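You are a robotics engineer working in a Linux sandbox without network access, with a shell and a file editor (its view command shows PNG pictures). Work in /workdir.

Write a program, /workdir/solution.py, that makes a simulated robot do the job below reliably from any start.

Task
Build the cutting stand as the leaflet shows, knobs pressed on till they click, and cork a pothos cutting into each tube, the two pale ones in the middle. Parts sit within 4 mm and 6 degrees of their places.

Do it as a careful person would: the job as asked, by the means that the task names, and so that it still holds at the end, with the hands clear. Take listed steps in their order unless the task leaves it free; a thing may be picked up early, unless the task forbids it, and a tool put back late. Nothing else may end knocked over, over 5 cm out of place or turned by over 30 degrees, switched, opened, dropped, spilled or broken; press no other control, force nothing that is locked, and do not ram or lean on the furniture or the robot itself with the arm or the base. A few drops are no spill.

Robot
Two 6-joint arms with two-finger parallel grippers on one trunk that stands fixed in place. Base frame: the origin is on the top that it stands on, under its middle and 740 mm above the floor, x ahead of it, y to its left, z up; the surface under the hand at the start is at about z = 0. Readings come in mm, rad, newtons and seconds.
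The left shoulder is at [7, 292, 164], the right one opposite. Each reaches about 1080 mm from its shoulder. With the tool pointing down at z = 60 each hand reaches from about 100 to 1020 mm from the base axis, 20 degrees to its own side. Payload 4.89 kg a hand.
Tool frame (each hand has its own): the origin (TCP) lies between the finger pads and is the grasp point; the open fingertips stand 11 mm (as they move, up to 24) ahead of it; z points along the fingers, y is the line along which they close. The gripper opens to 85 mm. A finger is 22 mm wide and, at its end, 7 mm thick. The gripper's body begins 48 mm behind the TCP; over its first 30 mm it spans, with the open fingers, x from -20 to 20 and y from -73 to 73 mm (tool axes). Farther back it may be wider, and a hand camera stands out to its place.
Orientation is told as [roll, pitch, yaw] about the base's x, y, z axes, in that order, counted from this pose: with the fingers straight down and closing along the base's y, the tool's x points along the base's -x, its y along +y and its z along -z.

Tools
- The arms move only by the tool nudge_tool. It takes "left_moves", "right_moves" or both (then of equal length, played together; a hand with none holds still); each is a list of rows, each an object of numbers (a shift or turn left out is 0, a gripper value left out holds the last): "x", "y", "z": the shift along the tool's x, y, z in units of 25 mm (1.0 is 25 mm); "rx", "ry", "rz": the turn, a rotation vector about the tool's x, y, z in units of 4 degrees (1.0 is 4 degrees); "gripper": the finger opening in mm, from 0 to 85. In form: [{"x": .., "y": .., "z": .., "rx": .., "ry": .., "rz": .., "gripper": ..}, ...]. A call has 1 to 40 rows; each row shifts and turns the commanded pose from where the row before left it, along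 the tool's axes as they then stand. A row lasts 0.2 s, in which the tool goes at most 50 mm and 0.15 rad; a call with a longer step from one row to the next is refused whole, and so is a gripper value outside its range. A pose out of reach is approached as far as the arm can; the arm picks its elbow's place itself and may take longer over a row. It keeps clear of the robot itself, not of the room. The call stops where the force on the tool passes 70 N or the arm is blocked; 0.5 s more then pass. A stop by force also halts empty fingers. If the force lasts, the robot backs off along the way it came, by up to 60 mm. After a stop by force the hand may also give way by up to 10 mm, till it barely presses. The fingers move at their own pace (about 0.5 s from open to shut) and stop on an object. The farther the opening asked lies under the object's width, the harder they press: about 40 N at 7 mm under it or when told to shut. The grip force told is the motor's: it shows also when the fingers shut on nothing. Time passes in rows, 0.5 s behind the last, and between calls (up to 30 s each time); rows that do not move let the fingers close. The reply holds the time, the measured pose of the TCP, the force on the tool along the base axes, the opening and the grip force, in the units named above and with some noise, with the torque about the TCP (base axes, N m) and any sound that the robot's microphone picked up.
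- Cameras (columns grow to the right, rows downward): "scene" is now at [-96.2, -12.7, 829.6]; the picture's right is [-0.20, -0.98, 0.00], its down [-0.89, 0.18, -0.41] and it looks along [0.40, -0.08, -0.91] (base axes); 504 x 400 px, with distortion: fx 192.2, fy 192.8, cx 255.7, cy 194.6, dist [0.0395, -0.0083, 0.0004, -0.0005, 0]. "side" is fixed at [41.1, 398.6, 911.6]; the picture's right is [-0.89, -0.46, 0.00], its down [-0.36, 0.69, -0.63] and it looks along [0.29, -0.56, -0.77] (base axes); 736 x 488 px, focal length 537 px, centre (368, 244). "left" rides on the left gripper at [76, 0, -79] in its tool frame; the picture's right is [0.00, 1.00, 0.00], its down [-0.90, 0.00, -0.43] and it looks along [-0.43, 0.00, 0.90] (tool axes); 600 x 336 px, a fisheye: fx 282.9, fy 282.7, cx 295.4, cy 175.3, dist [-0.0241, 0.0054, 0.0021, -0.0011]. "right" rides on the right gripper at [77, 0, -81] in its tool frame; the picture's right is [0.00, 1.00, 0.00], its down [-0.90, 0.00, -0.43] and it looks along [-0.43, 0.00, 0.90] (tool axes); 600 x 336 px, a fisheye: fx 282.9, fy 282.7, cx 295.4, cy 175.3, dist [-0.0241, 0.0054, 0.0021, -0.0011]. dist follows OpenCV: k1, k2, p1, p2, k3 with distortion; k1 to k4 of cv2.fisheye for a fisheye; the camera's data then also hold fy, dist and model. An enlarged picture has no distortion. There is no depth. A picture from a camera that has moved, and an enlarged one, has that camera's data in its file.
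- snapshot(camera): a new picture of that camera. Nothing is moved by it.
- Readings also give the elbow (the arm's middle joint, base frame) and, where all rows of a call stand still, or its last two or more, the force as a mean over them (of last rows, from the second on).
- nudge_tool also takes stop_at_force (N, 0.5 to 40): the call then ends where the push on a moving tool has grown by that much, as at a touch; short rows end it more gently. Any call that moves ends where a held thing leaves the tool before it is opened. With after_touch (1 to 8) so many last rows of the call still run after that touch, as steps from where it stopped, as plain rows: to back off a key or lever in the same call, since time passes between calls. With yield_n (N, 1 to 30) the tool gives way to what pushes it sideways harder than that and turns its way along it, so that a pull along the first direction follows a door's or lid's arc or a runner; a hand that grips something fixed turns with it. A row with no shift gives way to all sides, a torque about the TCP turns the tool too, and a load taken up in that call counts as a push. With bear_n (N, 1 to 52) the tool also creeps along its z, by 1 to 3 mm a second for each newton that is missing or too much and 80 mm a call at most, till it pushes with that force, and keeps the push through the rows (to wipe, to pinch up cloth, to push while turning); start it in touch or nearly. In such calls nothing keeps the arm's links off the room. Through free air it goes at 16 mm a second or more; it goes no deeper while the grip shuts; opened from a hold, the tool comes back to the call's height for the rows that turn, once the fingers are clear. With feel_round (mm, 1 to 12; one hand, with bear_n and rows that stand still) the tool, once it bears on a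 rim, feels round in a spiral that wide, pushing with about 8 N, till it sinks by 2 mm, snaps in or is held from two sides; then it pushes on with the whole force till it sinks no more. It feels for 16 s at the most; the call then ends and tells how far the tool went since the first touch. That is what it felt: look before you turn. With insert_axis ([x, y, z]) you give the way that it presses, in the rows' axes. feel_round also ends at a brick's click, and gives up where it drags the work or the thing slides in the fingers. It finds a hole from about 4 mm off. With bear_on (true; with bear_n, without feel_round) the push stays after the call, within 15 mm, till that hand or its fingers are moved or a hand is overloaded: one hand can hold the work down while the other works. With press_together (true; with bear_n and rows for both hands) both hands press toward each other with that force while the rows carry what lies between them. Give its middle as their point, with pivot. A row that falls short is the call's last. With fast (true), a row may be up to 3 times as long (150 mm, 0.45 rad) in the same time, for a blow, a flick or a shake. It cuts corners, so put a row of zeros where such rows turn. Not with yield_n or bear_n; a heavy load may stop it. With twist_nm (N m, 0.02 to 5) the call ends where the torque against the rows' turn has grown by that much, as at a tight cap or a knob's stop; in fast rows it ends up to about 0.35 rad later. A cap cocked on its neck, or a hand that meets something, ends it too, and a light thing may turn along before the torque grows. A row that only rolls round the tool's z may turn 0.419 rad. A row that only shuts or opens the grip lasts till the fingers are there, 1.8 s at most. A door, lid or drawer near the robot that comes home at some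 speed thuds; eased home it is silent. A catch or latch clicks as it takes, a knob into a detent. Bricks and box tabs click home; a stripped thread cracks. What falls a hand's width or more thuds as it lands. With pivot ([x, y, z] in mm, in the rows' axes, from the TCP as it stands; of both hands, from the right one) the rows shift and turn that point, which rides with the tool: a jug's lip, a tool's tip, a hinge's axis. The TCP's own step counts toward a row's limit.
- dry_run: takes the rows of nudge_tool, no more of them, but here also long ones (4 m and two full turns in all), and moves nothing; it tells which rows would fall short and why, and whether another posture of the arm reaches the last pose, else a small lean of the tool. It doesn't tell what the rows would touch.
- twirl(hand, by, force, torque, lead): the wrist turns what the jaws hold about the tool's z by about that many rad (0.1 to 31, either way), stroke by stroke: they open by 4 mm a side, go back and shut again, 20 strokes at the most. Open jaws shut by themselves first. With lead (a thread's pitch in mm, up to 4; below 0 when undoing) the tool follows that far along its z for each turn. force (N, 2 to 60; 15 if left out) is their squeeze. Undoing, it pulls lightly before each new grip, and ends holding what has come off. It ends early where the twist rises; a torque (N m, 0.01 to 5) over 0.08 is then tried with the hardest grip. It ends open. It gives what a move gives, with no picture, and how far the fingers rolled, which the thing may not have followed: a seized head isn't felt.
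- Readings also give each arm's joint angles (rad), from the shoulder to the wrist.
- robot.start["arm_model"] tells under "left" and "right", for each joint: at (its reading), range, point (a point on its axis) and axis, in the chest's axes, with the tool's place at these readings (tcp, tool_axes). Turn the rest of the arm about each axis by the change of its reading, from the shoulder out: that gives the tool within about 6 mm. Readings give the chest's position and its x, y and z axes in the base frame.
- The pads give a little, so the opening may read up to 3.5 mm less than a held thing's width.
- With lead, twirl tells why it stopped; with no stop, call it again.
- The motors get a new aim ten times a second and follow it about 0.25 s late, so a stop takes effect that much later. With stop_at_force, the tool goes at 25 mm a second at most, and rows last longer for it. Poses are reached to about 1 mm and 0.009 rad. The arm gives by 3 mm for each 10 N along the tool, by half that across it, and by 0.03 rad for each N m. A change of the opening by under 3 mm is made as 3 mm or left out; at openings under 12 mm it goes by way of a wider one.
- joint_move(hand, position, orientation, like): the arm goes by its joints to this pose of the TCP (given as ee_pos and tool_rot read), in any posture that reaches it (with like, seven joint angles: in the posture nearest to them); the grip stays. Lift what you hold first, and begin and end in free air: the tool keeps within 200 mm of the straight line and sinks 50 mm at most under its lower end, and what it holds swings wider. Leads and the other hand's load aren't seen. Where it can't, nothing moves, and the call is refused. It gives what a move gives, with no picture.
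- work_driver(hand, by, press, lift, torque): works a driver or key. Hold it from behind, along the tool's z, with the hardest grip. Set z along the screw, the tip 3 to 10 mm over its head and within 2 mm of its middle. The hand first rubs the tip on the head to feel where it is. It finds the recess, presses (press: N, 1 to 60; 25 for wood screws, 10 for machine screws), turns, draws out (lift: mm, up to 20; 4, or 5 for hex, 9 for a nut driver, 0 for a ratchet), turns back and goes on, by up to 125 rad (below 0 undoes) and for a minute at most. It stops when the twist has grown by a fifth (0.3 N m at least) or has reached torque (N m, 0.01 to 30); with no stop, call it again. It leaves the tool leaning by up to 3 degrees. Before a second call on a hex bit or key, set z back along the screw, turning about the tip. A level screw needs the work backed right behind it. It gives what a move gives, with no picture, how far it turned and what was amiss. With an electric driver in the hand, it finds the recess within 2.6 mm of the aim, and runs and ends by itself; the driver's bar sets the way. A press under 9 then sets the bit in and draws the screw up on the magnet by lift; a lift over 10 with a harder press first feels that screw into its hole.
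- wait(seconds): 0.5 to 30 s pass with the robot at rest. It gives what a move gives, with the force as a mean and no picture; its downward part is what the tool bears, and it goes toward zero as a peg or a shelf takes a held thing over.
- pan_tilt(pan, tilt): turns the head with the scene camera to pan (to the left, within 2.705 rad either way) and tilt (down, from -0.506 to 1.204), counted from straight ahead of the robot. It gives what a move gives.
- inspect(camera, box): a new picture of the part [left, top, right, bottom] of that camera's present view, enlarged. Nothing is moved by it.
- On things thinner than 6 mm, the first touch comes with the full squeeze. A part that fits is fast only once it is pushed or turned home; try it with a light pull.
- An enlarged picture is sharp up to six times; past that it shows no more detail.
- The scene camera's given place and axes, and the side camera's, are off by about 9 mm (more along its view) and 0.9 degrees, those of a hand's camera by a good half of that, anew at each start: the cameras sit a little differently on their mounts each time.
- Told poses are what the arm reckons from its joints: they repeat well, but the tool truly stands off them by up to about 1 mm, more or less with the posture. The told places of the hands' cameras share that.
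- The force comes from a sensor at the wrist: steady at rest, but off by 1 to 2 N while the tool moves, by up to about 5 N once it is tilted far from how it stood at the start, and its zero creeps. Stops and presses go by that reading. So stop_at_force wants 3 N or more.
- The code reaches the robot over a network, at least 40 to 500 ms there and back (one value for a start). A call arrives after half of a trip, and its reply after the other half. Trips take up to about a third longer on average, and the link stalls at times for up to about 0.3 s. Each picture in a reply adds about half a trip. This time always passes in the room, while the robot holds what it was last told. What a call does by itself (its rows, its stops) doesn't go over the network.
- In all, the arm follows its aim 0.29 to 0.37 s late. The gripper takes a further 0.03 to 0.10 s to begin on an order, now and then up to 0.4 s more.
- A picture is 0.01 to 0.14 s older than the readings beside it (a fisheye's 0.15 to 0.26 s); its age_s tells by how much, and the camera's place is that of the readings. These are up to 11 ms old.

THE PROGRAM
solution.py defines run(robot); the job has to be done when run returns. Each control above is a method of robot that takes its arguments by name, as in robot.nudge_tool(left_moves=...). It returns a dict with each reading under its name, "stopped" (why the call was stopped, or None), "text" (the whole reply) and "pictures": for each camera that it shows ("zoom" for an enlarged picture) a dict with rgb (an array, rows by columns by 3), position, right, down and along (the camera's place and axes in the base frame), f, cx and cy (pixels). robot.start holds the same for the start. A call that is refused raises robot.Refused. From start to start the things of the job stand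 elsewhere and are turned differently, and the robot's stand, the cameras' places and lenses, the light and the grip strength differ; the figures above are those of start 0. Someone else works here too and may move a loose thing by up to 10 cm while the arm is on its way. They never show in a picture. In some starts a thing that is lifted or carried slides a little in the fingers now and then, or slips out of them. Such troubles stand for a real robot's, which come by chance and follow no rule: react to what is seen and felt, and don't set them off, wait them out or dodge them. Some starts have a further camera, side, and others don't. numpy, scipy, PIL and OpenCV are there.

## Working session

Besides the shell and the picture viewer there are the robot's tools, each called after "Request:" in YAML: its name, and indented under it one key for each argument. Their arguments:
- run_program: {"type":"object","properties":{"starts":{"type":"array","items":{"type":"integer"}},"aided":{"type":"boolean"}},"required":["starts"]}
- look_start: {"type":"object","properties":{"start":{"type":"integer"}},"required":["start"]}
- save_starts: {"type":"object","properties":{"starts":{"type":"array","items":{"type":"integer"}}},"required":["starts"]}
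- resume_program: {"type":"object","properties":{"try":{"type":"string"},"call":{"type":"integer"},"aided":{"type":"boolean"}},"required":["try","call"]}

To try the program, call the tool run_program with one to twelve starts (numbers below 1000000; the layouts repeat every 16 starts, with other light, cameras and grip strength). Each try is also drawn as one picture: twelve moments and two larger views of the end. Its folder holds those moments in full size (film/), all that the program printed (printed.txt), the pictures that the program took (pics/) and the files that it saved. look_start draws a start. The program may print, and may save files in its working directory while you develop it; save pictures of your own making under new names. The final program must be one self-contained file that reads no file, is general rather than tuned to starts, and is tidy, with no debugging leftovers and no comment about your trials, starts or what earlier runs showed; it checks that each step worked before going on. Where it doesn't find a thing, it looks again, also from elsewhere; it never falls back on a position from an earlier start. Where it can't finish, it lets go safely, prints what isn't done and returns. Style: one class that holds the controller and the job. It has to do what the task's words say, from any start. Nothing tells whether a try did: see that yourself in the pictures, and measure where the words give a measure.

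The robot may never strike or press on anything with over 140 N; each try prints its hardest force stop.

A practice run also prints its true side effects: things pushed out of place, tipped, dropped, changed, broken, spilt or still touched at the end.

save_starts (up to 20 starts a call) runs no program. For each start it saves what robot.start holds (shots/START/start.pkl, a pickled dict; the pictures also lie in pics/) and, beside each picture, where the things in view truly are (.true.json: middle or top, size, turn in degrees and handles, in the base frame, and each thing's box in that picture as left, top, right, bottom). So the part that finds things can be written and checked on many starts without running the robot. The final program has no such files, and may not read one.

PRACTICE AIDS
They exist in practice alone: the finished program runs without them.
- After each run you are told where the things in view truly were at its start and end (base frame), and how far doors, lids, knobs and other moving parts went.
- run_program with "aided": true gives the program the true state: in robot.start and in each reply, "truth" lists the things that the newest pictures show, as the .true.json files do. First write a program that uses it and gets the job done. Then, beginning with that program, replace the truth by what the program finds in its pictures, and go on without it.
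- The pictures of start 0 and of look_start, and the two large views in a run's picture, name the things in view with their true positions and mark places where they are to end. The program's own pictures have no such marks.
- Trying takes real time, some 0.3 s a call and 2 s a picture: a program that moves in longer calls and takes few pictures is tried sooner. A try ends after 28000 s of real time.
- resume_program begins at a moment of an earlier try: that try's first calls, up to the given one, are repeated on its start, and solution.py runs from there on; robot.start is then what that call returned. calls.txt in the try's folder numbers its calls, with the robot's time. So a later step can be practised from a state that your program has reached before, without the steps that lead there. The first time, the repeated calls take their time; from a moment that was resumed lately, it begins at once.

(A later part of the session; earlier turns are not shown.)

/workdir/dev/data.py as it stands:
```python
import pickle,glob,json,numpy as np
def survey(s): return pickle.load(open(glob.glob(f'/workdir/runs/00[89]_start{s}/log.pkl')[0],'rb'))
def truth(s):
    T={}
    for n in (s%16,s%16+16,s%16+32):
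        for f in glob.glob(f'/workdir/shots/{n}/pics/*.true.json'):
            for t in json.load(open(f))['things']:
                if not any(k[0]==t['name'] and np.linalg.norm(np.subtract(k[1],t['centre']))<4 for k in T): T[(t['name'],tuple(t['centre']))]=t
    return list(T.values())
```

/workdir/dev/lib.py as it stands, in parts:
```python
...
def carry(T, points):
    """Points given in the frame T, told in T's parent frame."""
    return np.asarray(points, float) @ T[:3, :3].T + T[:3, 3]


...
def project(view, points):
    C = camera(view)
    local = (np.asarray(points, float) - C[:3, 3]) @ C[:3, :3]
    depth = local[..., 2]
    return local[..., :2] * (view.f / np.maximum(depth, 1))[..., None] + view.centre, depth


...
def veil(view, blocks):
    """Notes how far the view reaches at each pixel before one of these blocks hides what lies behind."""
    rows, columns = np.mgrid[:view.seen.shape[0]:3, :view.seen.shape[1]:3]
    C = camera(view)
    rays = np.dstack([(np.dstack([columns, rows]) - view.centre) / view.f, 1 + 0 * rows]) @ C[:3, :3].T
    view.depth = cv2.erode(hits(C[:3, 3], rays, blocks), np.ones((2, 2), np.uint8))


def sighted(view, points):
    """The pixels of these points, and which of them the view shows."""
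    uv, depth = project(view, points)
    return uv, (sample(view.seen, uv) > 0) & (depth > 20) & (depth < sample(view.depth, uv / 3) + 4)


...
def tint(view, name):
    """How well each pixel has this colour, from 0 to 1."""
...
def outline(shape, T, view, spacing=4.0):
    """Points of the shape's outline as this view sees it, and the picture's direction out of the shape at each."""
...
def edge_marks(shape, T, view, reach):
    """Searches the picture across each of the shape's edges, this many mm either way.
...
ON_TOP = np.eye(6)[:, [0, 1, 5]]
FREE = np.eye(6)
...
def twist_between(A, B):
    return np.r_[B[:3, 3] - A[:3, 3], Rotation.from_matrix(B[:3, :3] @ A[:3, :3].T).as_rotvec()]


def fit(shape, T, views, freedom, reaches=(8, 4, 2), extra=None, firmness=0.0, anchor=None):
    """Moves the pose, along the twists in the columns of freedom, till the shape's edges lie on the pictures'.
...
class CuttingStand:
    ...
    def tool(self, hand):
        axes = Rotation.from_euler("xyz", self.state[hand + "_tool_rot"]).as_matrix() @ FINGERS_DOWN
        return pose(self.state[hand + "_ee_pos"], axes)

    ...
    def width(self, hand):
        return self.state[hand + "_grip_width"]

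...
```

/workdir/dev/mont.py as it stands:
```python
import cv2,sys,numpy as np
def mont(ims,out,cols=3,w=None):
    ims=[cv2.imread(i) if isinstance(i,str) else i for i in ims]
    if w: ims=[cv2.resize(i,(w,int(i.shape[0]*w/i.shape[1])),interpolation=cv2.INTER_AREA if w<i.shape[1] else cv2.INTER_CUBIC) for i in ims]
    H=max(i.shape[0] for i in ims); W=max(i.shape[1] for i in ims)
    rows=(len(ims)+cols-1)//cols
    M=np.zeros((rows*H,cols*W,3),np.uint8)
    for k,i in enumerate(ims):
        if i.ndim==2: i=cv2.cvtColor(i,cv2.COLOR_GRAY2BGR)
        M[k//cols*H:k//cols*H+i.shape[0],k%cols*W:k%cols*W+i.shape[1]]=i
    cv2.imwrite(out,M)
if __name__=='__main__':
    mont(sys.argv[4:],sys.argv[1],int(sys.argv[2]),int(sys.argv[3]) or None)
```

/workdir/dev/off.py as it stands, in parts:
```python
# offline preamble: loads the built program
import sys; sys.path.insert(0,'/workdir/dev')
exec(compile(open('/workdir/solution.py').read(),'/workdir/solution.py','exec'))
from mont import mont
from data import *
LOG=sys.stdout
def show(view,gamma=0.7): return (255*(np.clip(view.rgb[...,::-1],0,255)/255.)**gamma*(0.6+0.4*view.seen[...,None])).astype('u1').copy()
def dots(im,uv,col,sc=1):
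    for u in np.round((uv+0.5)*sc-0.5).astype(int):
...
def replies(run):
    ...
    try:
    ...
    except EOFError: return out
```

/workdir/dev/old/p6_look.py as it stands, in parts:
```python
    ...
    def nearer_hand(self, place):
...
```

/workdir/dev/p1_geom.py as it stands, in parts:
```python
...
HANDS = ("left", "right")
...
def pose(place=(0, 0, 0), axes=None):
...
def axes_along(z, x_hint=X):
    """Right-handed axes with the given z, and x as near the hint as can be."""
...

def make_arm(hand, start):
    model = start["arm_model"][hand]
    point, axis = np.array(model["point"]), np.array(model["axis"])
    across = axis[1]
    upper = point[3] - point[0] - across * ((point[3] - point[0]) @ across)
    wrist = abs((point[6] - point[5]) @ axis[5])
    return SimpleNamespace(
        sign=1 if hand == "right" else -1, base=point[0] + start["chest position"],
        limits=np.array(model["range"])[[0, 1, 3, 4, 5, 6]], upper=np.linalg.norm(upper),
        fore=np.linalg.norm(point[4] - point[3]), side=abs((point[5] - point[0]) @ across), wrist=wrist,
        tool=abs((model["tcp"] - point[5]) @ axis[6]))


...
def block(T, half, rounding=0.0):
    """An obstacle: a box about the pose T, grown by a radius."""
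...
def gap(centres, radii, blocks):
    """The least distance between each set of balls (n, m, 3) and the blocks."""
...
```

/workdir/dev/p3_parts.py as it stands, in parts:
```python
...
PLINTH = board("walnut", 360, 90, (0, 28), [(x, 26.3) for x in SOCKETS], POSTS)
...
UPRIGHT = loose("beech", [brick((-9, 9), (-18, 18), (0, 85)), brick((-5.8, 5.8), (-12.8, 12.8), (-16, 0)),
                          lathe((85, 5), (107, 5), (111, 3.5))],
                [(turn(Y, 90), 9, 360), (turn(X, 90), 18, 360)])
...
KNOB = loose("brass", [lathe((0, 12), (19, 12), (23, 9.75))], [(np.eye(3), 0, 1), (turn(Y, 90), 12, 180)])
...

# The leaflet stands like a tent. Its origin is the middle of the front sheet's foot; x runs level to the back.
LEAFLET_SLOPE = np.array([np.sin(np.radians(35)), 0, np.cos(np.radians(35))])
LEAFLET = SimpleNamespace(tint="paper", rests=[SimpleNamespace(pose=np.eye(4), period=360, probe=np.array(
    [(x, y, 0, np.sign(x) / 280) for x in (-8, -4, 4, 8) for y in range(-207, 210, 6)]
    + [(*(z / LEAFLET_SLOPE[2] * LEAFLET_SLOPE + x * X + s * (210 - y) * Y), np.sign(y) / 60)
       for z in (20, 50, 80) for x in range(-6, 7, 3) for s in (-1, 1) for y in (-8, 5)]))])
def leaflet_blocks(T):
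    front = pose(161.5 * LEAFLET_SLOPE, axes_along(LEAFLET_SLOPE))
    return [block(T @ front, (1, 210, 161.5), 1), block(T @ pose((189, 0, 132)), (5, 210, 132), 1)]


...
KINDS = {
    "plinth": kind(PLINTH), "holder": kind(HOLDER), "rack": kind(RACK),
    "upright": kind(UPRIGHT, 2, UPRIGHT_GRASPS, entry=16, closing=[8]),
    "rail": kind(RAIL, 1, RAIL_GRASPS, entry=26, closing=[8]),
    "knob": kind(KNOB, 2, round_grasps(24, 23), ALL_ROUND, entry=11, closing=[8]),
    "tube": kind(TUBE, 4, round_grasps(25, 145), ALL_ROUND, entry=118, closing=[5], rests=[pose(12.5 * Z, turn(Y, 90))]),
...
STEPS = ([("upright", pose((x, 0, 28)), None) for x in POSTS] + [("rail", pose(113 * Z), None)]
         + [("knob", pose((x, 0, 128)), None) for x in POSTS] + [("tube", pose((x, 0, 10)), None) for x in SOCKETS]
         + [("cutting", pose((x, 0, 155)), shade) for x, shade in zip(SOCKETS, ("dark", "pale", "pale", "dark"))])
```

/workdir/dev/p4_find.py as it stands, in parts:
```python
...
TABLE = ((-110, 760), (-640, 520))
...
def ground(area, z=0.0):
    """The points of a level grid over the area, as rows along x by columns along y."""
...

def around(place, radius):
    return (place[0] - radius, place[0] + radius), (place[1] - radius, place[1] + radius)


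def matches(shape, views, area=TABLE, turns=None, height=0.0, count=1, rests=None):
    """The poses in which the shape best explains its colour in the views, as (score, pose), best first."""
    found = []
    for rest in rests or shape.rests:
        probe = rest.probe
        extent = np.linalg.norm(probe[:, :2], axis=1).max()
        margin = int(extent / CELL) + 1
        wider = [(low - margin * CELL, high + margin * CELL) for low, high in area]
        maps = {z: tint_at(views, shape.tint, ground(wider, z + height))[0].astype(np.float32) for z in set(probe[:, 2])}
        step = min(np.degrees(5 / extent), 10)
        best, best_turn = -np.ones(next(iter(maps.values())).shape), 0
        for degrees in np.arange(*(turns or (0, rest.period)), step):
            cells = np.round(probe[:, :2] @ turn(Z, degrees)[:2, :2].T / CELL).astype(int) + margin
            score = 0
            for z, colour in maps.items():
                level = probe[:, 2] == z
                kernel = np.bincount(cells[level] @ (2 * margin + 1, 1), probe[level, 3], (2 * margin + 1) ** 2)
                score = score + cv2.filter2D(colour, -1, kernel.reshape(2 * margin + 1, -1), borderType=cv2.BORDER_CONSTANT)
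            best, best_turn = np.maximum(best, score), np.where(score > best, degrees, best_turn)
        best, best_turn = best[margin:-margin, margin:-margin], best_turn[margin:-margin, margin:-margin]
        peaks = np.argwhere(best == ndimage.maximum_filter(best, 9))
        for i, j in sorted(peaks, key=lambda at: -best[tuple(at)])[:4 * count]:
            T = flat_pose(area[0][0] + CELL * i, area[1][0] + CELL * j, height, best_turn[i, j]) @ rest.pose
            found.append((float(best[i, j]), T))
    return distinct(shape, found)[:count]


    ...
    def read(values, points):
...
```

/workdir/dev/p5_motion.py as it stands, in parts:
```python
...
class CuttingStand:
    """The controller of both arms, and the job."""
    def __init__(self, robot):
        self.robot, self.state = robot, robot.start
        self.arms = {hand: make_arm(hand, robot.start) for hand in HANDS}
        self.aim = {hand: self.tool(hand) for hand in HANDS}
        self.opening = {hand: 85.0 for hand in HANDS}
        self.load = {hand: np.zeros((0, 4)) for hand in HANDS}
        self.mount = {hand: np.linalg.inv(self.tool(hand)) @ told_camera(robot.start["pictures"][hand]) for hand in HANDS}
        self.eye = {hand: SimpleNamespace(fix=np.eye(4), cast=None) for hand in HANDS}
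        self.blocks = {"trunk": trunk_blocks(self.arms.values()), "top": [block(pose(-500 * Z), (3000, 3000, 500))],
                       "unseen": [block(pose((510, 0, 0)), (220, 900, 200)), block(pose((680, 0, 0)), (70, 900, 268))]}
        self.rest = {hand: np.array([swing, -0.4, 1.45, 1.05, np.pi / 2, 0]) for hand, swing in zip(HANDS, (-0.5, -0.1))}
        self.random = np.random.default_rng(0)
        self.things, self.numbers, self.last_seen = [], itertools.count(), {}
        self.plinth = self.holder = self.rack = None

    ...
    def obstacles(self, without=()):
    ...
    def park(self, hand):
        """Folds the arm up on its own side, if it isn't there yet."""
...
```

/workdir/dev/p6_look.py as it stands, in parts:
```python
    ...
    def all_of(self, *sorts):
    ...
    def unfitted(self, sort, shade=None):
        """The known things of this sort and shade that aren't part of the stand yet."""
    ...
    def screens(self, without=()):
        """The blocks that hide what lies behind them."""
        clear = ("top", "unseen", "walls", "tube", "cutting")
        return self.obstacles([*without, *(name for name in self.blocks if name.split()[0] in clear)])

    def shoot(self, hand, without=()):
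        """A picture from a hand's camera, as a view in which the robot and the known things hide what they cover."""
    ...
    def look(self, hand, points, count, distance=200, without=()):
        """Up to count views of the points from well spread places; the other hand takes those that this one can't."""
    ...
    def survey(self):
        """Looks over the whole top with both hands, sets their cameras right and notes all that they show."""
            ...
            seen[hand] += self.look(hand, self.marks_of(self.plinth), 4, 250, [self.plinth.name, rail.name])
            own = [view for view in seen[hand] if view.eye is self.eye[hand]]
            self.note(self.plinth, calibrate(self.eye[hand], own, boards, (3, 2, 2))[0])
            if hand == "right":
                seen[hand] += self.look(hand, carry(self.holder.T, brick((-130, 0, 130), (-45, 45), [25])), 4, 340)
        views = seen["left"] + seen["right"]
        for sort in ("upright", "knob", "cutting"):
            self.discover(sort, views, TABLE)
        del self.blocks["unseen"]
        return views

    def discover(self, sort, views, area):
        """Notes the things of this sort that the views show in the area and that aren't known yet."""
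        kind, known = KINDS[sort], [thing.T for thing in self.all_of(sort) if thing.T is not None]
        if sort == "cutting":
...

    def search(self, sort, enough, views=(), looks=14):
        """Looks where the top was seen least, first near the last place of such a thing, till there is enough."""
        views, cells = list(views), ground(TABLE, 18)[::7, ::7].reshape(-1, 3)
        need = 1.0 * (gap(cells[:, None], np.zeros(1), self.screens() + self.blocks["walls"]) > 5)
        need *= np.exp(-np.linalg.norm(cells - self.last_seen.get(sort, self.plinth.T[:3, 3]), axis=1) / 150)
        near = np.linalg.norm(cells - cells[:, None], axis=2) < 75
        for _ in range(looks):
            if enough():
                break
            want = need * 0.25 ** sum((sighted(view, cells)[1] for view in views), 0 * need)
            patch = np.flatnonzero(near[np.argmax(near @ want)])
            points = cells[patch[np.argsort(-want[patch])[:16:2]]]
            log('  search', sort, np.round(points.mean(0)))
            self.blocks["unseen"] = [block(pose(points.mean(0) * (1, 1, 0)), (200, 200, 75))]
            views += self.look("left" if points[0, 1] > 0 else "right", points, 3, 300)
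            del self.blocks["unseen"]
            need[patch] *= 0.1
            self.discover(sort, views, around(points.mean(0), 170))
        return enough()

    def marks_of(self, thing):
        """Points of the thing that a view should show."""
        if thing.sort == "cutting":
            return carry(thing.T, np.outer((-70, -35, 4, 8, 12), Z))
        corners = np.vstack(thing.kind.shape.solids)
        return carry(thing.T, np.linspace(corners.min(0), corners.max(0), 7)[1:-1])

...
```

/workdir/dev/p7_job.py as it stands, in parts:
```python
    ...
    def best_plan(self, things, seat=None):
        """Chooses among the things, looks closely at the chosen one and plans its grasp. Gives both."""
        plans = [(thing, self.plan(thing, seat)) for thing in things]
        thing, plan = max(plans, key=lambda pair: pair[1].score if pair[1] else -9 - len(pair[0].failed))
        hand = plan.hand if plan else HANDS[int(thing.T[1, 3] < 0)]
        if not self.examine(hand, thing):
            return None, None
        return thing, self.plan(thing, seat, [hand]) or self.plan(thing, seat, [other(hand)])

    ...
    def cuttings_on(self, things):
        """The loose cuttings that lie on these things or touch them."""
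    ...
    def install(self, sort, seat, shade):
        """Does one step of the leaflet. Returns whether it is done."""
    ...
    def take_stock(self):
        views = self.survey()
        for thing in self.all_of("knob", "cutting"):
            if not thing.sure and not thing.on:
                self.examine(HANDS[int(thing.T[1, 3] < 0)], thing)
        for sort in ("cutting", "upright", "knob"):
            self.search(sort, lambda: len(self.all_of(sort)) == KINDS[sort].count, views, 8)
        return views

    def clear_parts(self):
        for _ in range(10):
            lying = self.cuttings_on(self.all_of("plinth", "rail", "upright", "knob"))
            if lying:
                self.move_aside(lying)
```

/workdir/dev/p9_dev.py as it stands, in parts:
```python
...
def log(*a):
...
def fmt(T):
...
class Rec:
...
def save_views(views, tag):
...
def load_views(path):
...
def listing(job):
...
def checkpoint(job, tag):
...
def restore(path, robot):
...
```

```bash
cd /workdir/dev
python3 - <<'EOF'
s=open('p3_parts.py').read()
s=s.replace("# The leaflet stands like a tent. Its origin is the middle of the front sheet's foot; x runs level to the back.","# The leaflet leans back on its stand. Its origin is the middle of the sheet's foot; x runs level to the back.")
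s=s.replace("np.sin(np.radians(35)), 0, np.cos(np.radians(35))","np.sin(np.radians(30)), 0, np.cos(np.radians(30))")
s=s.replace('''    front = pose(161.5 * LEAFLET_SLOPE, axes_along(LEAFLET_SLOPE))
    return [block(T @ front, (1, 210, 161.5), 1), block(T @ pose((189, 0, 132)), (5, 210, 132), 1)]''','''    sheet = pose(153 * LEAFLET_SLOPE - 3 * X, axes_along(LEAFLET_SLOPE))
    return [block(T @ sheet, (1, 210, 153), 4), block(T @ pose((170, 0, 132)), (20, 60, 132)), block(T @ pose(95 * X), (95, 210, 4))]''')
open('p3_parts.py','w').write(s)
s=open('p4_find.py').read()
s=s.replace('''def around(place''','''CELLS = ground(TABLE, 18)[::7, ::7].reshape(-1, 3)


def around(place''')
open('p4_find.py','w').write(s)
s=open('p6_look.py').read()
i,j=s.index('    def search('),s.index('    def marks_of')
s=s[:i]+'''    def search(self, sort, enough, looks=14):
        """Looks near the last place of such a thing, and where the top was seen least, till there is enough."""
        low = self.obstacles(["top", *(thing.name for thing in self.all_of("cutting"))])
        need = self.unseen + 0.01
        if sort in self.last_seen:
            need = 0.05 * need + np.exp(-np.linalg.norm(CELLS - self.last_seen[sort], axis=1) / 120)
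        need *= gap(CELLS[:, None], np.zeros(1), low + [block(b[0] @ pose(14 * Z), b[1]) for b in self.blocks["leaflet"][2:]]) > 5
        near, views = np.linalg.norm(CELLS - CELLS[:, None], axis=2) < 75, []
        for _ in range(looks):
            if enough():
                break
            patch = np.flatnonzero(near[np.argmax(near @ need)])
            points = CELLS[patch[np.argsort(-need[patch])[:16:2]]]
            log('  search', sort, np.round(points.mean(0)))
            self.blocks["unseen"] = [block(pose(points.mean(0) * (1, 1, 0)), (200, 200, 75))]
            new = self.look(nearer_hand(points[0]), points, 3, 300)
            del self.blocks["unseen"]
            need *= unseen_share(new)
            need[patch] *= 0.1
            views = views[-9:] + new
            if new:
                self.discover(sort, views, around(points.mean(0), 200))
        return enough()

'''+s[j:]
s=s.replace('''"walls", "tube", "cutting")''','''"walls", "tube")''')
s=s.replace('''        del self.blocks["unseen"]
        return views
''','''        del self.blocks["unseen"]
        save_views(views, 'survey')
        for view in views:
            veil(view, self.screens())
        self.unseen = unseen_share(views)
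''')
open('p6_look.py','w').write(s)
s=open('p4_find.py').read()
s=s.replace('''def matches(shape''','''def unseen_share(views):
    """For each of the top's cells, how likely these views would have missed a thing there."""
    return 0.4 ** sum((sighted(view, CELLS)[1] for view in views), np.zeros(len(CELLS)))


def matches(shape''')
open('p4_find.py','w').write(s)
s=open('p1_geom.py').read()
s=s.replace('''def make_arm(''','''def nearer_hand(place):
    return "left" if place[1] > 0 else "right"


def make_arm(''')
open('p1_geom.py','w').write(s)
s=open('p5_motion.py').read()
s=s.replace("self.things, self.numbers, self.last_seen = [], itertools.count(), {}","self.things, self.numbers, self.last_seen, self.unseen = [], itertools.count(), {}, np.ones(len(CELLS))")
open('p5_motion.py','w').write(s)
s=open('p7_job.py').read()
s=s.replace("HANDS[int(thing.T[1, 3] < 0)]","nearer_hand(thing.T[:3, 3])")
s=s.replace('''        views = self.survey()
''','''        self.survey()
''').replace('''        for sort in ("cutting", "upright", "knob"):
            self.search(sort, lambda: len(self.all_of(sort)) == KINDS[sort].count, views, 8)
        return views
''','''        self.search("cutting", lambda: len(self.all_of("cutting")) == 4, 8)
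''').replace('''            lying = self.cuttings_on(self.all_of("plinth", "rail", "upright", "knob"))
''','''            lying = self.cuttings_on(self.all_of("plinth", "rail", "upright", "knob"))
            if len(self.all_of("upright", "knob")) < 4:
                lying += [c for c in self.unfitted("cutting") if c.T[2, 3] > 24 and not c.on and len(c.failed) < 3
                          and not any(c is known for known in lying)]
''')
open('p7_job.py','w').write(s)
EOF
cat > script.py <<'EOF'
job=CuttingStand(Rec(robot,0))
job.take_stock(); listing(job); checkpoint(job,'stock')
job.clear_parts(); checkpoint(job,'clear')
for k,(sort,seat,shade) in enumerate(STEPS):
    log('STEP',k,sort,shade)
    ok=job.install(sort,seat,shade)
    log('DONE' if ok else 'FAILED',k,sort)
    if not ok: print('failed',k,sort); break
    checkpoint(job,f's{k}')
for h in HANDS: job.park(h)
EOF
./build.sh; cd ..; python3 - <<'EOF'
exec(open('/workdir/dev/off.py').read())
V=load_views('/workdir/runs/017_start4/views_survey.pkl')
for v in V: veil(v,[])
sc,L=matches(LEAFLET,V[:11],((380, 680), (-300, 250)), turns=(-15, 15))[0]; print(sc,fmt(L))
EOF
```

```text
0.7542402148246765 (518.0 114.0 0.0|z 0.00 0.00 1.00|yaw -0.9)
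```

Request:
run_program:
  starts: [4]
  aided: true

```text
start 4: the program ran to its end; ended at 405 s after 197 calls; force stops 0; side effects: none; picture: runs/021_start4/film.png
truly, at the start (base frame, mm): stand plinth middle [346.0, 52.0, 14.0], turned -94.0 degrees; wooden upright middle [457.0, 191.0, 9.0], turned 96.0 degrees; wooden upright middle [471.0, -41.0, 9.0], turned -92.0 degrees; tube rail middle [229.0, 9.0, 8.0], turned -89.0 degrees; glass tube middle [266.0, 348.0, 79.0], turned 88.0 degrees; glass tube middle [322.0, 347.0, 79.0], turned 88.0 degrees; glass tube middle [378.0, 345.0, 79.0], turned 88.0 degrees; glass tube middle [434.0, 343.0, 79.0], turned 88.0 degrees; dark pothos cutting middle [153.0, -123.0, 14.0], turned -133.0 degrees; pale pothos cutting middle [114.0, 23.0, 33.0], turned 48.0 degrees; pale pothos cutting middle [626.0, -215.0, 12.0], turned -6.0 degrees; dark pothos cutting middle [357.0, -277.0, 21.0], turned -151.0 degrees; brass knob middle [91.0, 25.0, 12.0], turned 49.0 degrees; brass knob middle [88.0, 195.0, 12.0], turned 147.0 degrees; cutting holder middle [353.0, -242.0, 51.0], turned -90.0 degrees; tube holder middle [350.0, 346.0, 21.0], turned -92.0 degrees
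truly, at the end (base frame, mm): stand plinth middle [346.0, 52.0, 14.0], turned -94.0 degrees; wooden upright middle [356.0, 206.0, 76.0], turned 86.0 degrees; wooden upright middle [337.0, -103.0, 76.0], turned -94.0 degrees; tube rail middle [347.0, 52.0, 121.0], turned -94.0 degrees; glass tube middle [266.0, 348.0, 79.0], turned 88.0 degrees; glass tube middle [322.0, 347.0, 79.0], turned 88.0 degrees; glass tube middle [378.0, 345.0, 79.0], turned 88.0 degrees; glass tube middle [434.0, 343.0, 79.0], turned 88.0 degrees; dark pothos cutting middle [153.0, -123.0, 14.0], turned -133.0 degrees; pale pothos cutting middle [127.0, 27.0, 9.0], turned 63.0 degrees; pale pothos cutting middle [626.0, -215.0, 12.0], turned -6.0 degrees; dark pothos cutting middle [357.0, -277.0, 21.0], turned -151.0 degrees; brass knob middle [92.0, 25.0, 12.0], turned 48.0 degrees; brass knob middle [88.0, 195.0, 12.0], turned 147.0 degrees
failed 3 knob
```

```bash
cd /workdir; cat > dev/lg.sh <<'EOF'
#!/bin/bash
# short log of a run: lg.sh NNN [from-pattern]
f=$(ls /workdir/runs/$1*/log.txt)
if [ -n "$2" ]; then sed -n "/$2/,\$p" $f; else cat $f; fi | grep -v -e HOLD -e CHECKPOINT -e '^DONE' | grep -v -E '^   #[0-9]+ . [0-9]+ \{[^}]*\} \[[^]]*\] F \[[^]]*\] w [0-9.]+ [0-9.]+ *$' | sed -e 's/stopped in row/row/; s/the commanded pose is now the measured one//' | cut -c1-${W:-210}
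EOF
chmod +x dev/lg.sh; dev/lg.sh 021 
```

```text
  discover upright [(0.92, '(462.8 143.5 9.0|z -0.10 1.00 0.00|yaw 95.7)'), (0.83, '(474.4 5.6 9.0|z -0.05 -1.00 0.00|yaw -92.8)')]
  discover knob [(0.99, '(88.2 194.5 0.0|z 0.00 0.00 1.00|yaw -7.2)'), (0.46, '(343.4 -257.9 0.0|z 0.00 0.00 1.00|yaw -18.9)')]
  discover cutting [(0.95, '(621.1 -214.9 12.9|z 0.12 0.99 0.12|yaw -6.6)'), (0.94, '(156.3 -127.7 13.7|z -0.64 0.76 0.08|yaw 39.3)'), (0.91, '(111.2 18.9 36.4|z -0.83 0.50 -0.25|yaw 53.8)'), (0.8, '(358.7 -281
  * holder 0  (353.5 -243.6 0.0|z 0.00 0.00 1.00|yaw -0.2) 
  * rack 1  (350.9 346.0 0.0|z 0.00 0.00 1.00|yaw 178.1) 
  * plinth 6  (346.7 51.5 0.0|z 0.00 0.00 1.00|yaw 86.5) 
  * rail 7  (229.3 7.9 0.0|z 0.00 0.00 1.00|yaw 90.6) 
  * upright 8  (462.8 143.5 9.0|z -0.10 1.00 0.00|yaw 95.7) 
  * upright 9  (474.4 5.6 9.0|z -0.05 -1.00 0.00|yaw -92.8) 
  * knob 10  (88.2 194.5 0.0|z 0.00 0.00 1.00|yaw -7.2) 
  * cutting 11 pale (621.1 -214.9 12.9|z 0.12 0.99 0.12|yaw -96.7) 
  * cutting 12 dark (156.3 -127.7 13.7|z -0.64 0.76 0.08|yaw -49.8) 
  * cutting 13 pale (111.2 18.9 36.4|z -0.83 0.50 -0.25|yaw 148.6) 
  * cutting 14 dark (358.7 -281.9 21.0|z -0.45 0.88 0.13|yaw -62.8) 
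  examine cutting 13 (111.3 19.3 36.1|z -0.83 0.50 -0.25|yaw 148.6) 0.88 [0.5 0.4]
ASIDE cutting 13 True
  pick cutting 13 right w 27 36.0 tilt 135 (114.5 25.1 42.9|z -0.74 -0.14 -0.66|yaw -62.9) score 0.39 [24.  6.  3.]
  in place 0.99
   #65 r 2 {} [123.9, 28.5, 45.1] F [-1.2, 0.4, 0.3] w 25.4 0.8 row 1 (right hand): the held thing left the tool; 
  FORGET cutting 13 [124.  28.   0.]
STEP 0 upright None
  examine upright 9 (473.2 5.3 9.0|z -0.04 -1.00 0.00|yaw -92.5) 0.98 [1.2 0.2]
  pick upright 9 right w 36 45.0 tilt 60 (469.8 -71.6 28.1|z 0.02 0.50 -0.87|yaw 87.5) score 2.57 [0. 0. 0.]
  in place 0.99
  track plinth 6 0.88 [-0.01 -0.1  -0.03]
   #79 r 12 {'stop_at_force': 8} [337.9, -83.6, 106.1] F [-1.1, 1.9, 4.2] w 35.9 30.7 row 12 (right hand): FORCE
  left to go 1.1
  seated upright 9 0.92 [ 0.3 -0.8  0.2  0.2  0.1  0.1]
STEP 1 upright None
  examine upright 8 (462.4 143.7 9.0|z -0.10 0.99 0.00|yaw 95.9) 0.98 [0.4 0.2]
  pick upright 8 left w 36 58 tilt 72 (455.1 215.5 28.0|z 0.03 -0.31 -0.95|yaw -84.1) score 2.35 [0. 0. 0.]
  in place 0.92
  track plinth 6 0.83 [ 0.03  0.02 -0.09]
   #101 l 12 {'stop_at_force': 8} [356.2, 187.6, 117.1] F [1.3, -2.0, 2.0] w 35.9 31.2 row 4 (left hand): FORCE
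  left to go 16.9
  track plinth 6 0.84 [-0.    0.05  0.02]
   #107 l 12 {'stop_at_force': 8} [355.7, 187.1, 117.3] F [1.1, -0.9, 2.0] w 35.9 30.6 row 4 (left hand): FORCE
  left to go 17.1
  track plinth 6 0.86 [ 0.01  0.1  -0.02]
   #113 l 12 {'stop_at_force': 8} [355.3, 187.0, 117.3] F [1.0, -2.0, 2.1] w 35.9 30.3 row 4 (left hand): FORCE
  left to go 17.1
  set down upright 8 (450.0 -440.0 9.0|z 0.71 0.71 0.00|yaw 45.0)
  examine upright 8 (450.2 -440.5 9.0|z 0.71 0.70 0.00|yaw 44.6) 0.93 [0.5 0.4]
  pick upright 8 left w 36 58 tilt 72 (501.5 -389.8 28.0|z -0.22 -0.22 -0.95|yaw -135.4) score 2.75 [18. 18.  3.]
  in place 0.96
  track plinth 6 0.84 [-0.01 -0.01  0.03]
   #134 l 12 {'stop_at_force': 8} [355.6, 187.9, 102.1] F [0.8, -1.2, 2.2] w 35.9 30.6 row 12 (left hand): FORCE
  left to go 1.9
  seated upright 8 0.8 [ 0.4  0.1 -0.6 -0.1  0.3  1.1]
STEP 2 rail None
  examine rail 7 (230.0 8.1 0.0|z 0.00 0.00 1.00|yaw 90.6) 1.0 [0.7 0. ]
  pick rail 7 right w 46 68 tilt 0 (230.0 8.1 24.3|z 0.00 0.00 -1.00|yaw -89.4) score 3.82 [0. 0. 0.]
  in place 0.95
  track plinth 6 -1.0 [0. 0. 0.]
  left to go 0.3
  seated rail 7 0.97 [ 0.5 -0.3  0.  -0.1 -0.3 -0. ]
STEP 3 knob None
  examine knob 10 (88.5 195.1 0.0|z 0.00 0.00 1.00|yaw -7.8) 0.37 [0.7 0.6]
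  FORGET knob 10 [ 88. 195.   0.]
  discover knob [(0.84, '(88.6 194.8 0.0|z 0.00 0.00 1.00|yaw -55.0)')]
  examine knob 20 (88.5 195.2 0.0|z 0.00 0.00 1.00|yaw -55.9) 0.36 [0.4 0.9]
  FORGET knob 20 [ 89. 195.   0.]
  discover knob [(0.92, '(88.5 194.9 0.0|z 0.00 0.00 1.00|yaw -43.6)')]
  examine knob 21 (88.4 195.1 0.0|z 0.00 0.00 1.00|yaw -44.5) 0.38 [0.2 1. ]
  FORGET knob 21 [ 88. 195.   0.]
  discover knob [(0.91, '(88.5 194.9 0.0|z 0.00 0.00 1.00|yaw -101.6)')]
  examine knob 22 (88.7 195.1 0.0|z 0.00 0.00 1.00|yaw -103.6) 0.39 [0.2 2. ]
  FORGET knob 22 [ 88. 195.   0.]
  discover knob [(0.87, '(88.6 194.9 0.0|z 0.00 0.00 1.00|yaw -44.5)')]
  examine knob 23 (88.5 195.2 0.0|z 0.00 0.00 1.00|yaw -46.7) 0.39 [0.4 2.2]
  FORGET knob 23 [ 89. 195.   0.]
  discover knob [(0.9, '(88.4 195.1 0.0|z 0.00 0.00 1.00|yaw -44.5)')]
  examine knob 24 (88.5 195.4 0.0|z 0.00 0.00 1.00|yaw -46.3) 0.45 [0.4 1.8]
  FORGET knob 24 [ 88. 195.   0.]
  discover knob [(0.87, '(88.6 195.1 0.0|z 0.00 0.00 1.00|yaw 0.1)')]
  examine knob 25 (88.5 195.1 0.0|z 0.00 0.00 1.00|yaw -2.3) 0.4 [0.1 2.3]
  FORGET knob 25 [ 89. 195.   0.]
  discover knob [(0.87, '(88.6 195.0 0.0|z 0.00 0.00 1.00|yaw -46.3)')]
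  examine knob 26 (88.6 195.1 0.0|z 0.00 0.00 1.00|yaw -46.1) 0.41 [0.2 0.2]
  FORGET knob 26 [ 89. 195.   0.]
  discover knob [(0.91, '(88.5 194.9 0.0|z 0.00 0.00 1.00|yaw -45.1)')]
FAILED 3 knob
real 392
```

```bash
cd /workdir; cat >> dev/off.py <<'EOF'
def ck(run,tag): return restore(glob.glob(f'/workdir/runs/{run}*/ck_{tag}.pkl')[0],lambda n:SimpleNamespace(n=n))
def reshoot(job,R,n,without=()):
    i=[k for k,e in enumerate(R) if e[0]==n][0]; _,name,k,rep=R[i]
    j=max(q for q in range(i) if R[q][1]=='nudge_tool'); job.state=R[j][3]; job.aim={h:job.tool(h) for h in HANDS}
    job.robot=SimpleNamespace(inspect=lambda **kw:rep,n=n); return job.shoot(k['camera'],without)
def shots(R,a,b): return [n for n,name,k,r in R if name=='inspect' and a<=n<=b]
def tr(R,n,word): return [(t['centre'],t['yaw'],t['tilt']) for e in R if e[0]==n for t in e[3].get('truth',[]) if word in t['name']]
def draw(im,v,shape,T,col=(0,255,0)):
    dots(im,project(v,outline(shape,T,v,3)[0])[0],col); return im
EOF
grep -n -e '#6[0-6] ' -e HOLD -e CHECKPOINT runs/021_start4/log.txt | cut -c1-170; python3 - <<'EOF'
exec(open('/workdir/dev/off.py').read())
R=replies('021'); job=ck('021','s2'); n0=job.robot.n
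kn=job.all_of('knob')[0]
V=[reshoot(job,R,n,[kn.name]) for n in shots(R,n0,n0+7)[:2]]
for reaches in ((8,4,2),(14,8,4,2.5),(2.5,),(2,)):
    for f in (0,2.): print(reaches,f,fit(KNOB,kn.T,V,ON_TOP,reaches,firmness=f)[1])
ims=[]
for v in V:
    im=draw(show(v),v,KNOB,kn.T); m=edge_marks(KNOB,kn.T,v,2); dots(im,m.found[m.weight>0.3],(0,0,255)); ims.append(im[200:400,200:400]); ims.append((255*tint(v,'brass')).astype('u1')[200:400,200:400])
job=ck('021','stock')
ims+=[show(reshoot(job,R,n)) for n in shots(R,55,66)[-3:]]
mont(ims,'/workdir/v/m.png',4,450)
EOF
```

```text
15:CHECKPOINT stock call 49 t 97.9
21:   #60 r 1 {} [114.5, 25.6, 43.8] F [-0.4, 0.5, 1.6] w 33.1 0.0 
22:   #61 r 1 {} [114.5, 25.6, 43.8] F [-0.4, 0.7, 1.5] w 30.4 0.1 
23:   #62 r 1 {} [114.5, 25.6, 43.7] F [-0.2, 0.6, 1.4] w 27.3 0.0 
24:   #63 r 1 {} [114.5, 25.5, 43.6] F [-0.2, 0.6, 1.6] w 24.6 10.5 
25:   #65 r 2 {} [123.9, 28.5, 45.1] F [-1.2, 0.4, 0.3] w 25.4 0.8 stopped in row 1 (right hand): the held thing left the tool; the commanded pose is now the measured one
27:CHECKPOINT clear call 65 t 158.6
34:  HOLD upright 9 77 [-0.5, 0.0, -0.866, 57.1577, 0.0, 1.0, 0.0, 0.0, 0.866, 0.0, -0.5, 55.0685]
42:CHECKPOINT s0 call 86 t 199.0
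49:  HOLD upright 8 99 [-0.309, 0.0, -0.9511, 62.7697, 0.0, 1.0, -0.0, 0.0, 0.9511, -0.0, -0.309, 40.3628]
54:  HOLD upright 8 105 [-0.309, 0.0, -0.9511, 62.7697, 0.0, 1.0, -0.0, 0.0, 0.9511, -0.0, -0.309, 40.3628]
59:  HOLD upright 8 111 [-0.309, 0.0, -0.9511, 62.7697, 0.0, 1.0, -0.0, 0.0, 0.9511, -0.0, -0.309, 40.3628]
72:  HOLD upright 8 132 [-0.309, -0.0, -0.9511, 62.7697, 0.0, 1.0, -0.0, 0.0, 0.9511, -0.0, -0.309, 40.3628]
80:CHECKPOINT s1 call 141 t 298.2
87:  HOLD rail 7 154 [-1.0, 0.0, 0.0, 0.0, -0.0, 1.0, 0.0, 0.0, 0.0, 0.0, -1.0, 24.2749]
95:CHECKPOINT s2 call 163 t 342.4
(8, 4, 2) 0 1.0
(8, 4, 2) 2.0 0.5
(14, 8, 4, 2.5) 0 1.0
(14, 8, 4, 2.5) 2.0 0.5
(2.5,) 0 1.0
(2.5,) 2.0 0.5
(2,) 0 1.0
(2,) 2.0 0.5
```

View /workdir/v/m.png

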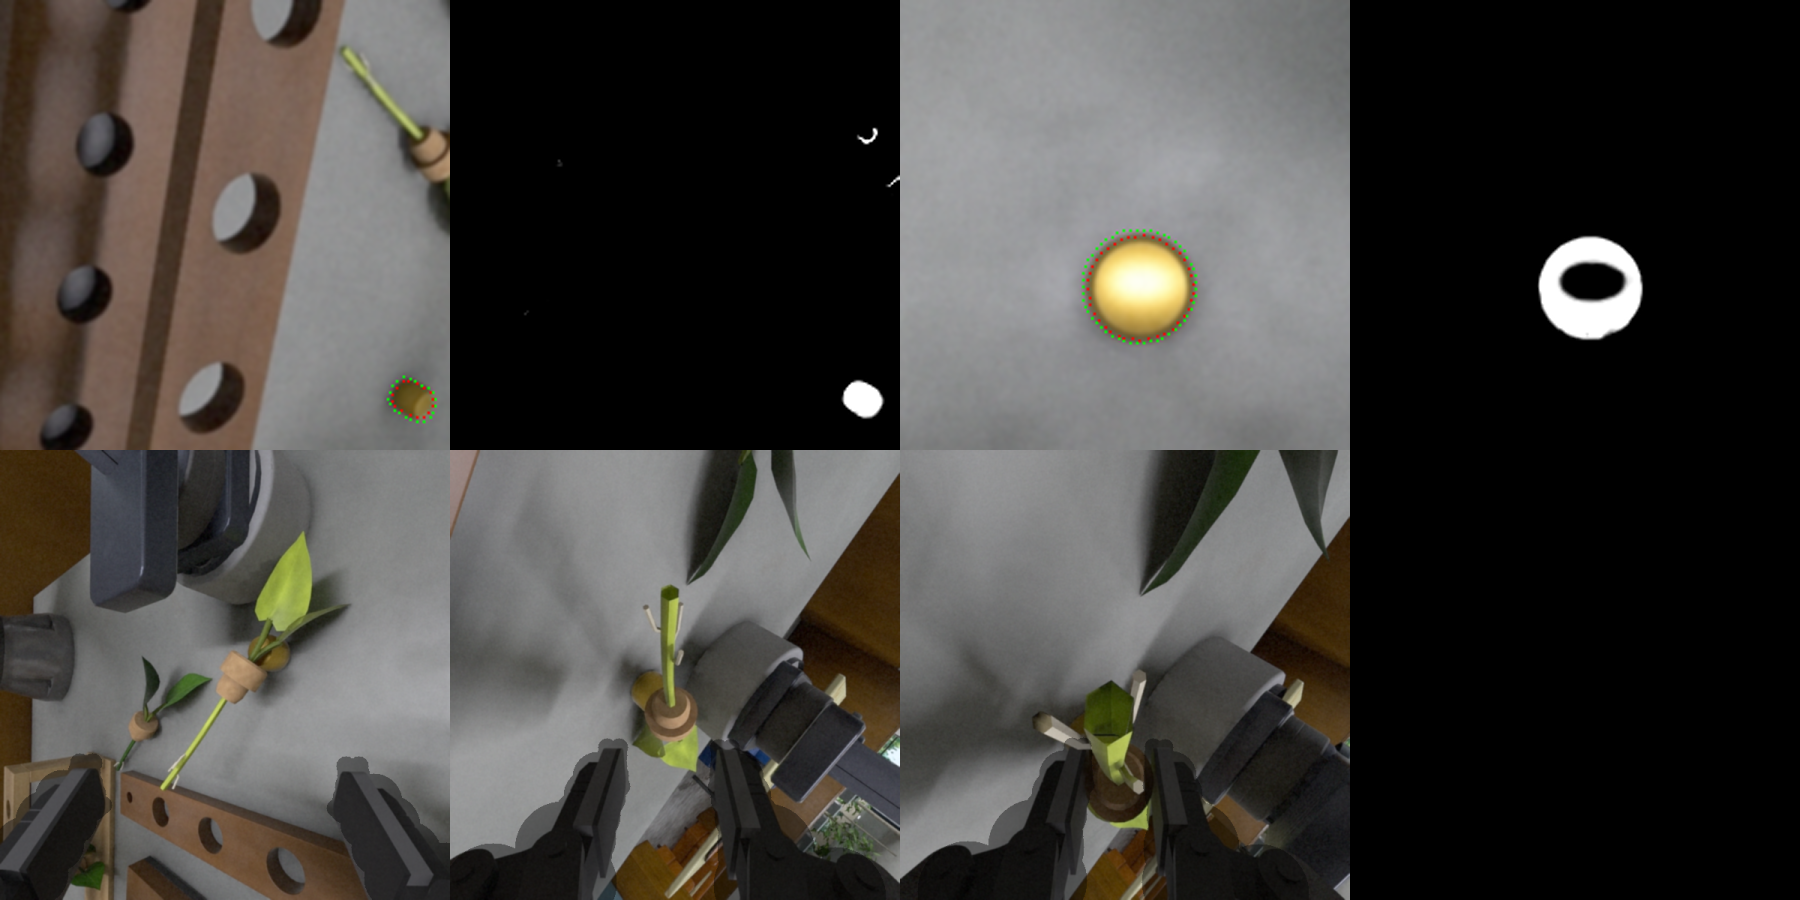

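```bash
cd /workdir; python3 - <<'EOF'
exec(open('/workdir/dev/off.py').read())
R=replies('021'); job=ck('021','s0')
H=np.vstack([np.reshape([-0.309, 0.0, -0.9511, 62.7697, 0.0, 1.0, -0.0, 0.0, 0.9511, -0.0, -0.309, 40.3628],(3,4)),[0,0,0,1]])
ims=[]
for n in shots(R,92,134):
    v=reshoot(job,R,n); veil(v,[])
    if job.width('left')<40:
        T=job.tool('left')@H
        T2,sh=fit(UPRIGHT,T,[v],FREE,(5,3,2),firmness=1.)
        print(n,tr(R,n,'upright')[-1:],np.round(carry(T,(0,0,47.5)),1),round(sh,2),np.round(twist_between(H,np.linalg.inv(job.tool('left'))@T2)*(1,1,1,57,57,57),1))
        im=draw(show(v),v,UPRIGHT,T); dots(im,project(v,carry(job.plinth.T,PLINTH.edges[:,:3]))[0],(0,0,255))
        if n in (96,99,102,128,132,135) or len(ims)<3: ims.append(im[100:,50:550])
mont(ims[:6],'/workdir/v/m.png',3,620)
EOF
```

```text
96 [([337.0, -103.0, 76.0], -94.0, 0)] [459.  191.7   7.9] 0.97 [ 1.5 -0.3 -1.6 -1.   0.5  0.1]
99 [([337.0, -103.0, 76.0], -94.0, 0)] [357.6 206.5 103.9] 0.68 [-0.1 -0.4  0.9  0.7  0.4  0.8]
102 [([337.0, -103.0, 76.0], -94.0, 0)] [357.3 206.6  92.4] 0.71 [-0.4 -0.8  0.6  0.   0.7  0. ]
105 [([337.0, -103.0, 76.0], -94.0, 0)] [356.8 205.5 105.3] 0.73 [-0.4 -0.4  0.8  0.7  0.8  0.6]
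108 [([337.0, -103.0, 76.0], -94.0, 0)] [356.9 206.1  92.6] 0.73 [-0.1 -0.2  0.6  0.8  0.7  0.7]
111 [([337.0, -103.0, 76.0], -94.0, 0)] [356.8 205.8 104.8] 0.73 [-0.5 -0.5  0.9  0.5  0.7  0.3]
114 [([337.0, -103.0, 76.0], -94.0, 0)] [356.4 206.   92.6] 0.72 [-0.1 -0.7  0.6  1.   0.9  0.7]
128 [([337.0, -103.0, 76.0], -94.0, 0)] [ 484.5 -407.     8.7] 0.97 [ 1.1 -0.8 -0.9 -0.4 -0.  -0.1]
132 [([337.0, -103.0, 76.0], -94.0, 0)] [356.8 205.7 104.8] 0.73 [-0.6 -0.8  1.8  0.9  0.8  0.5]
```

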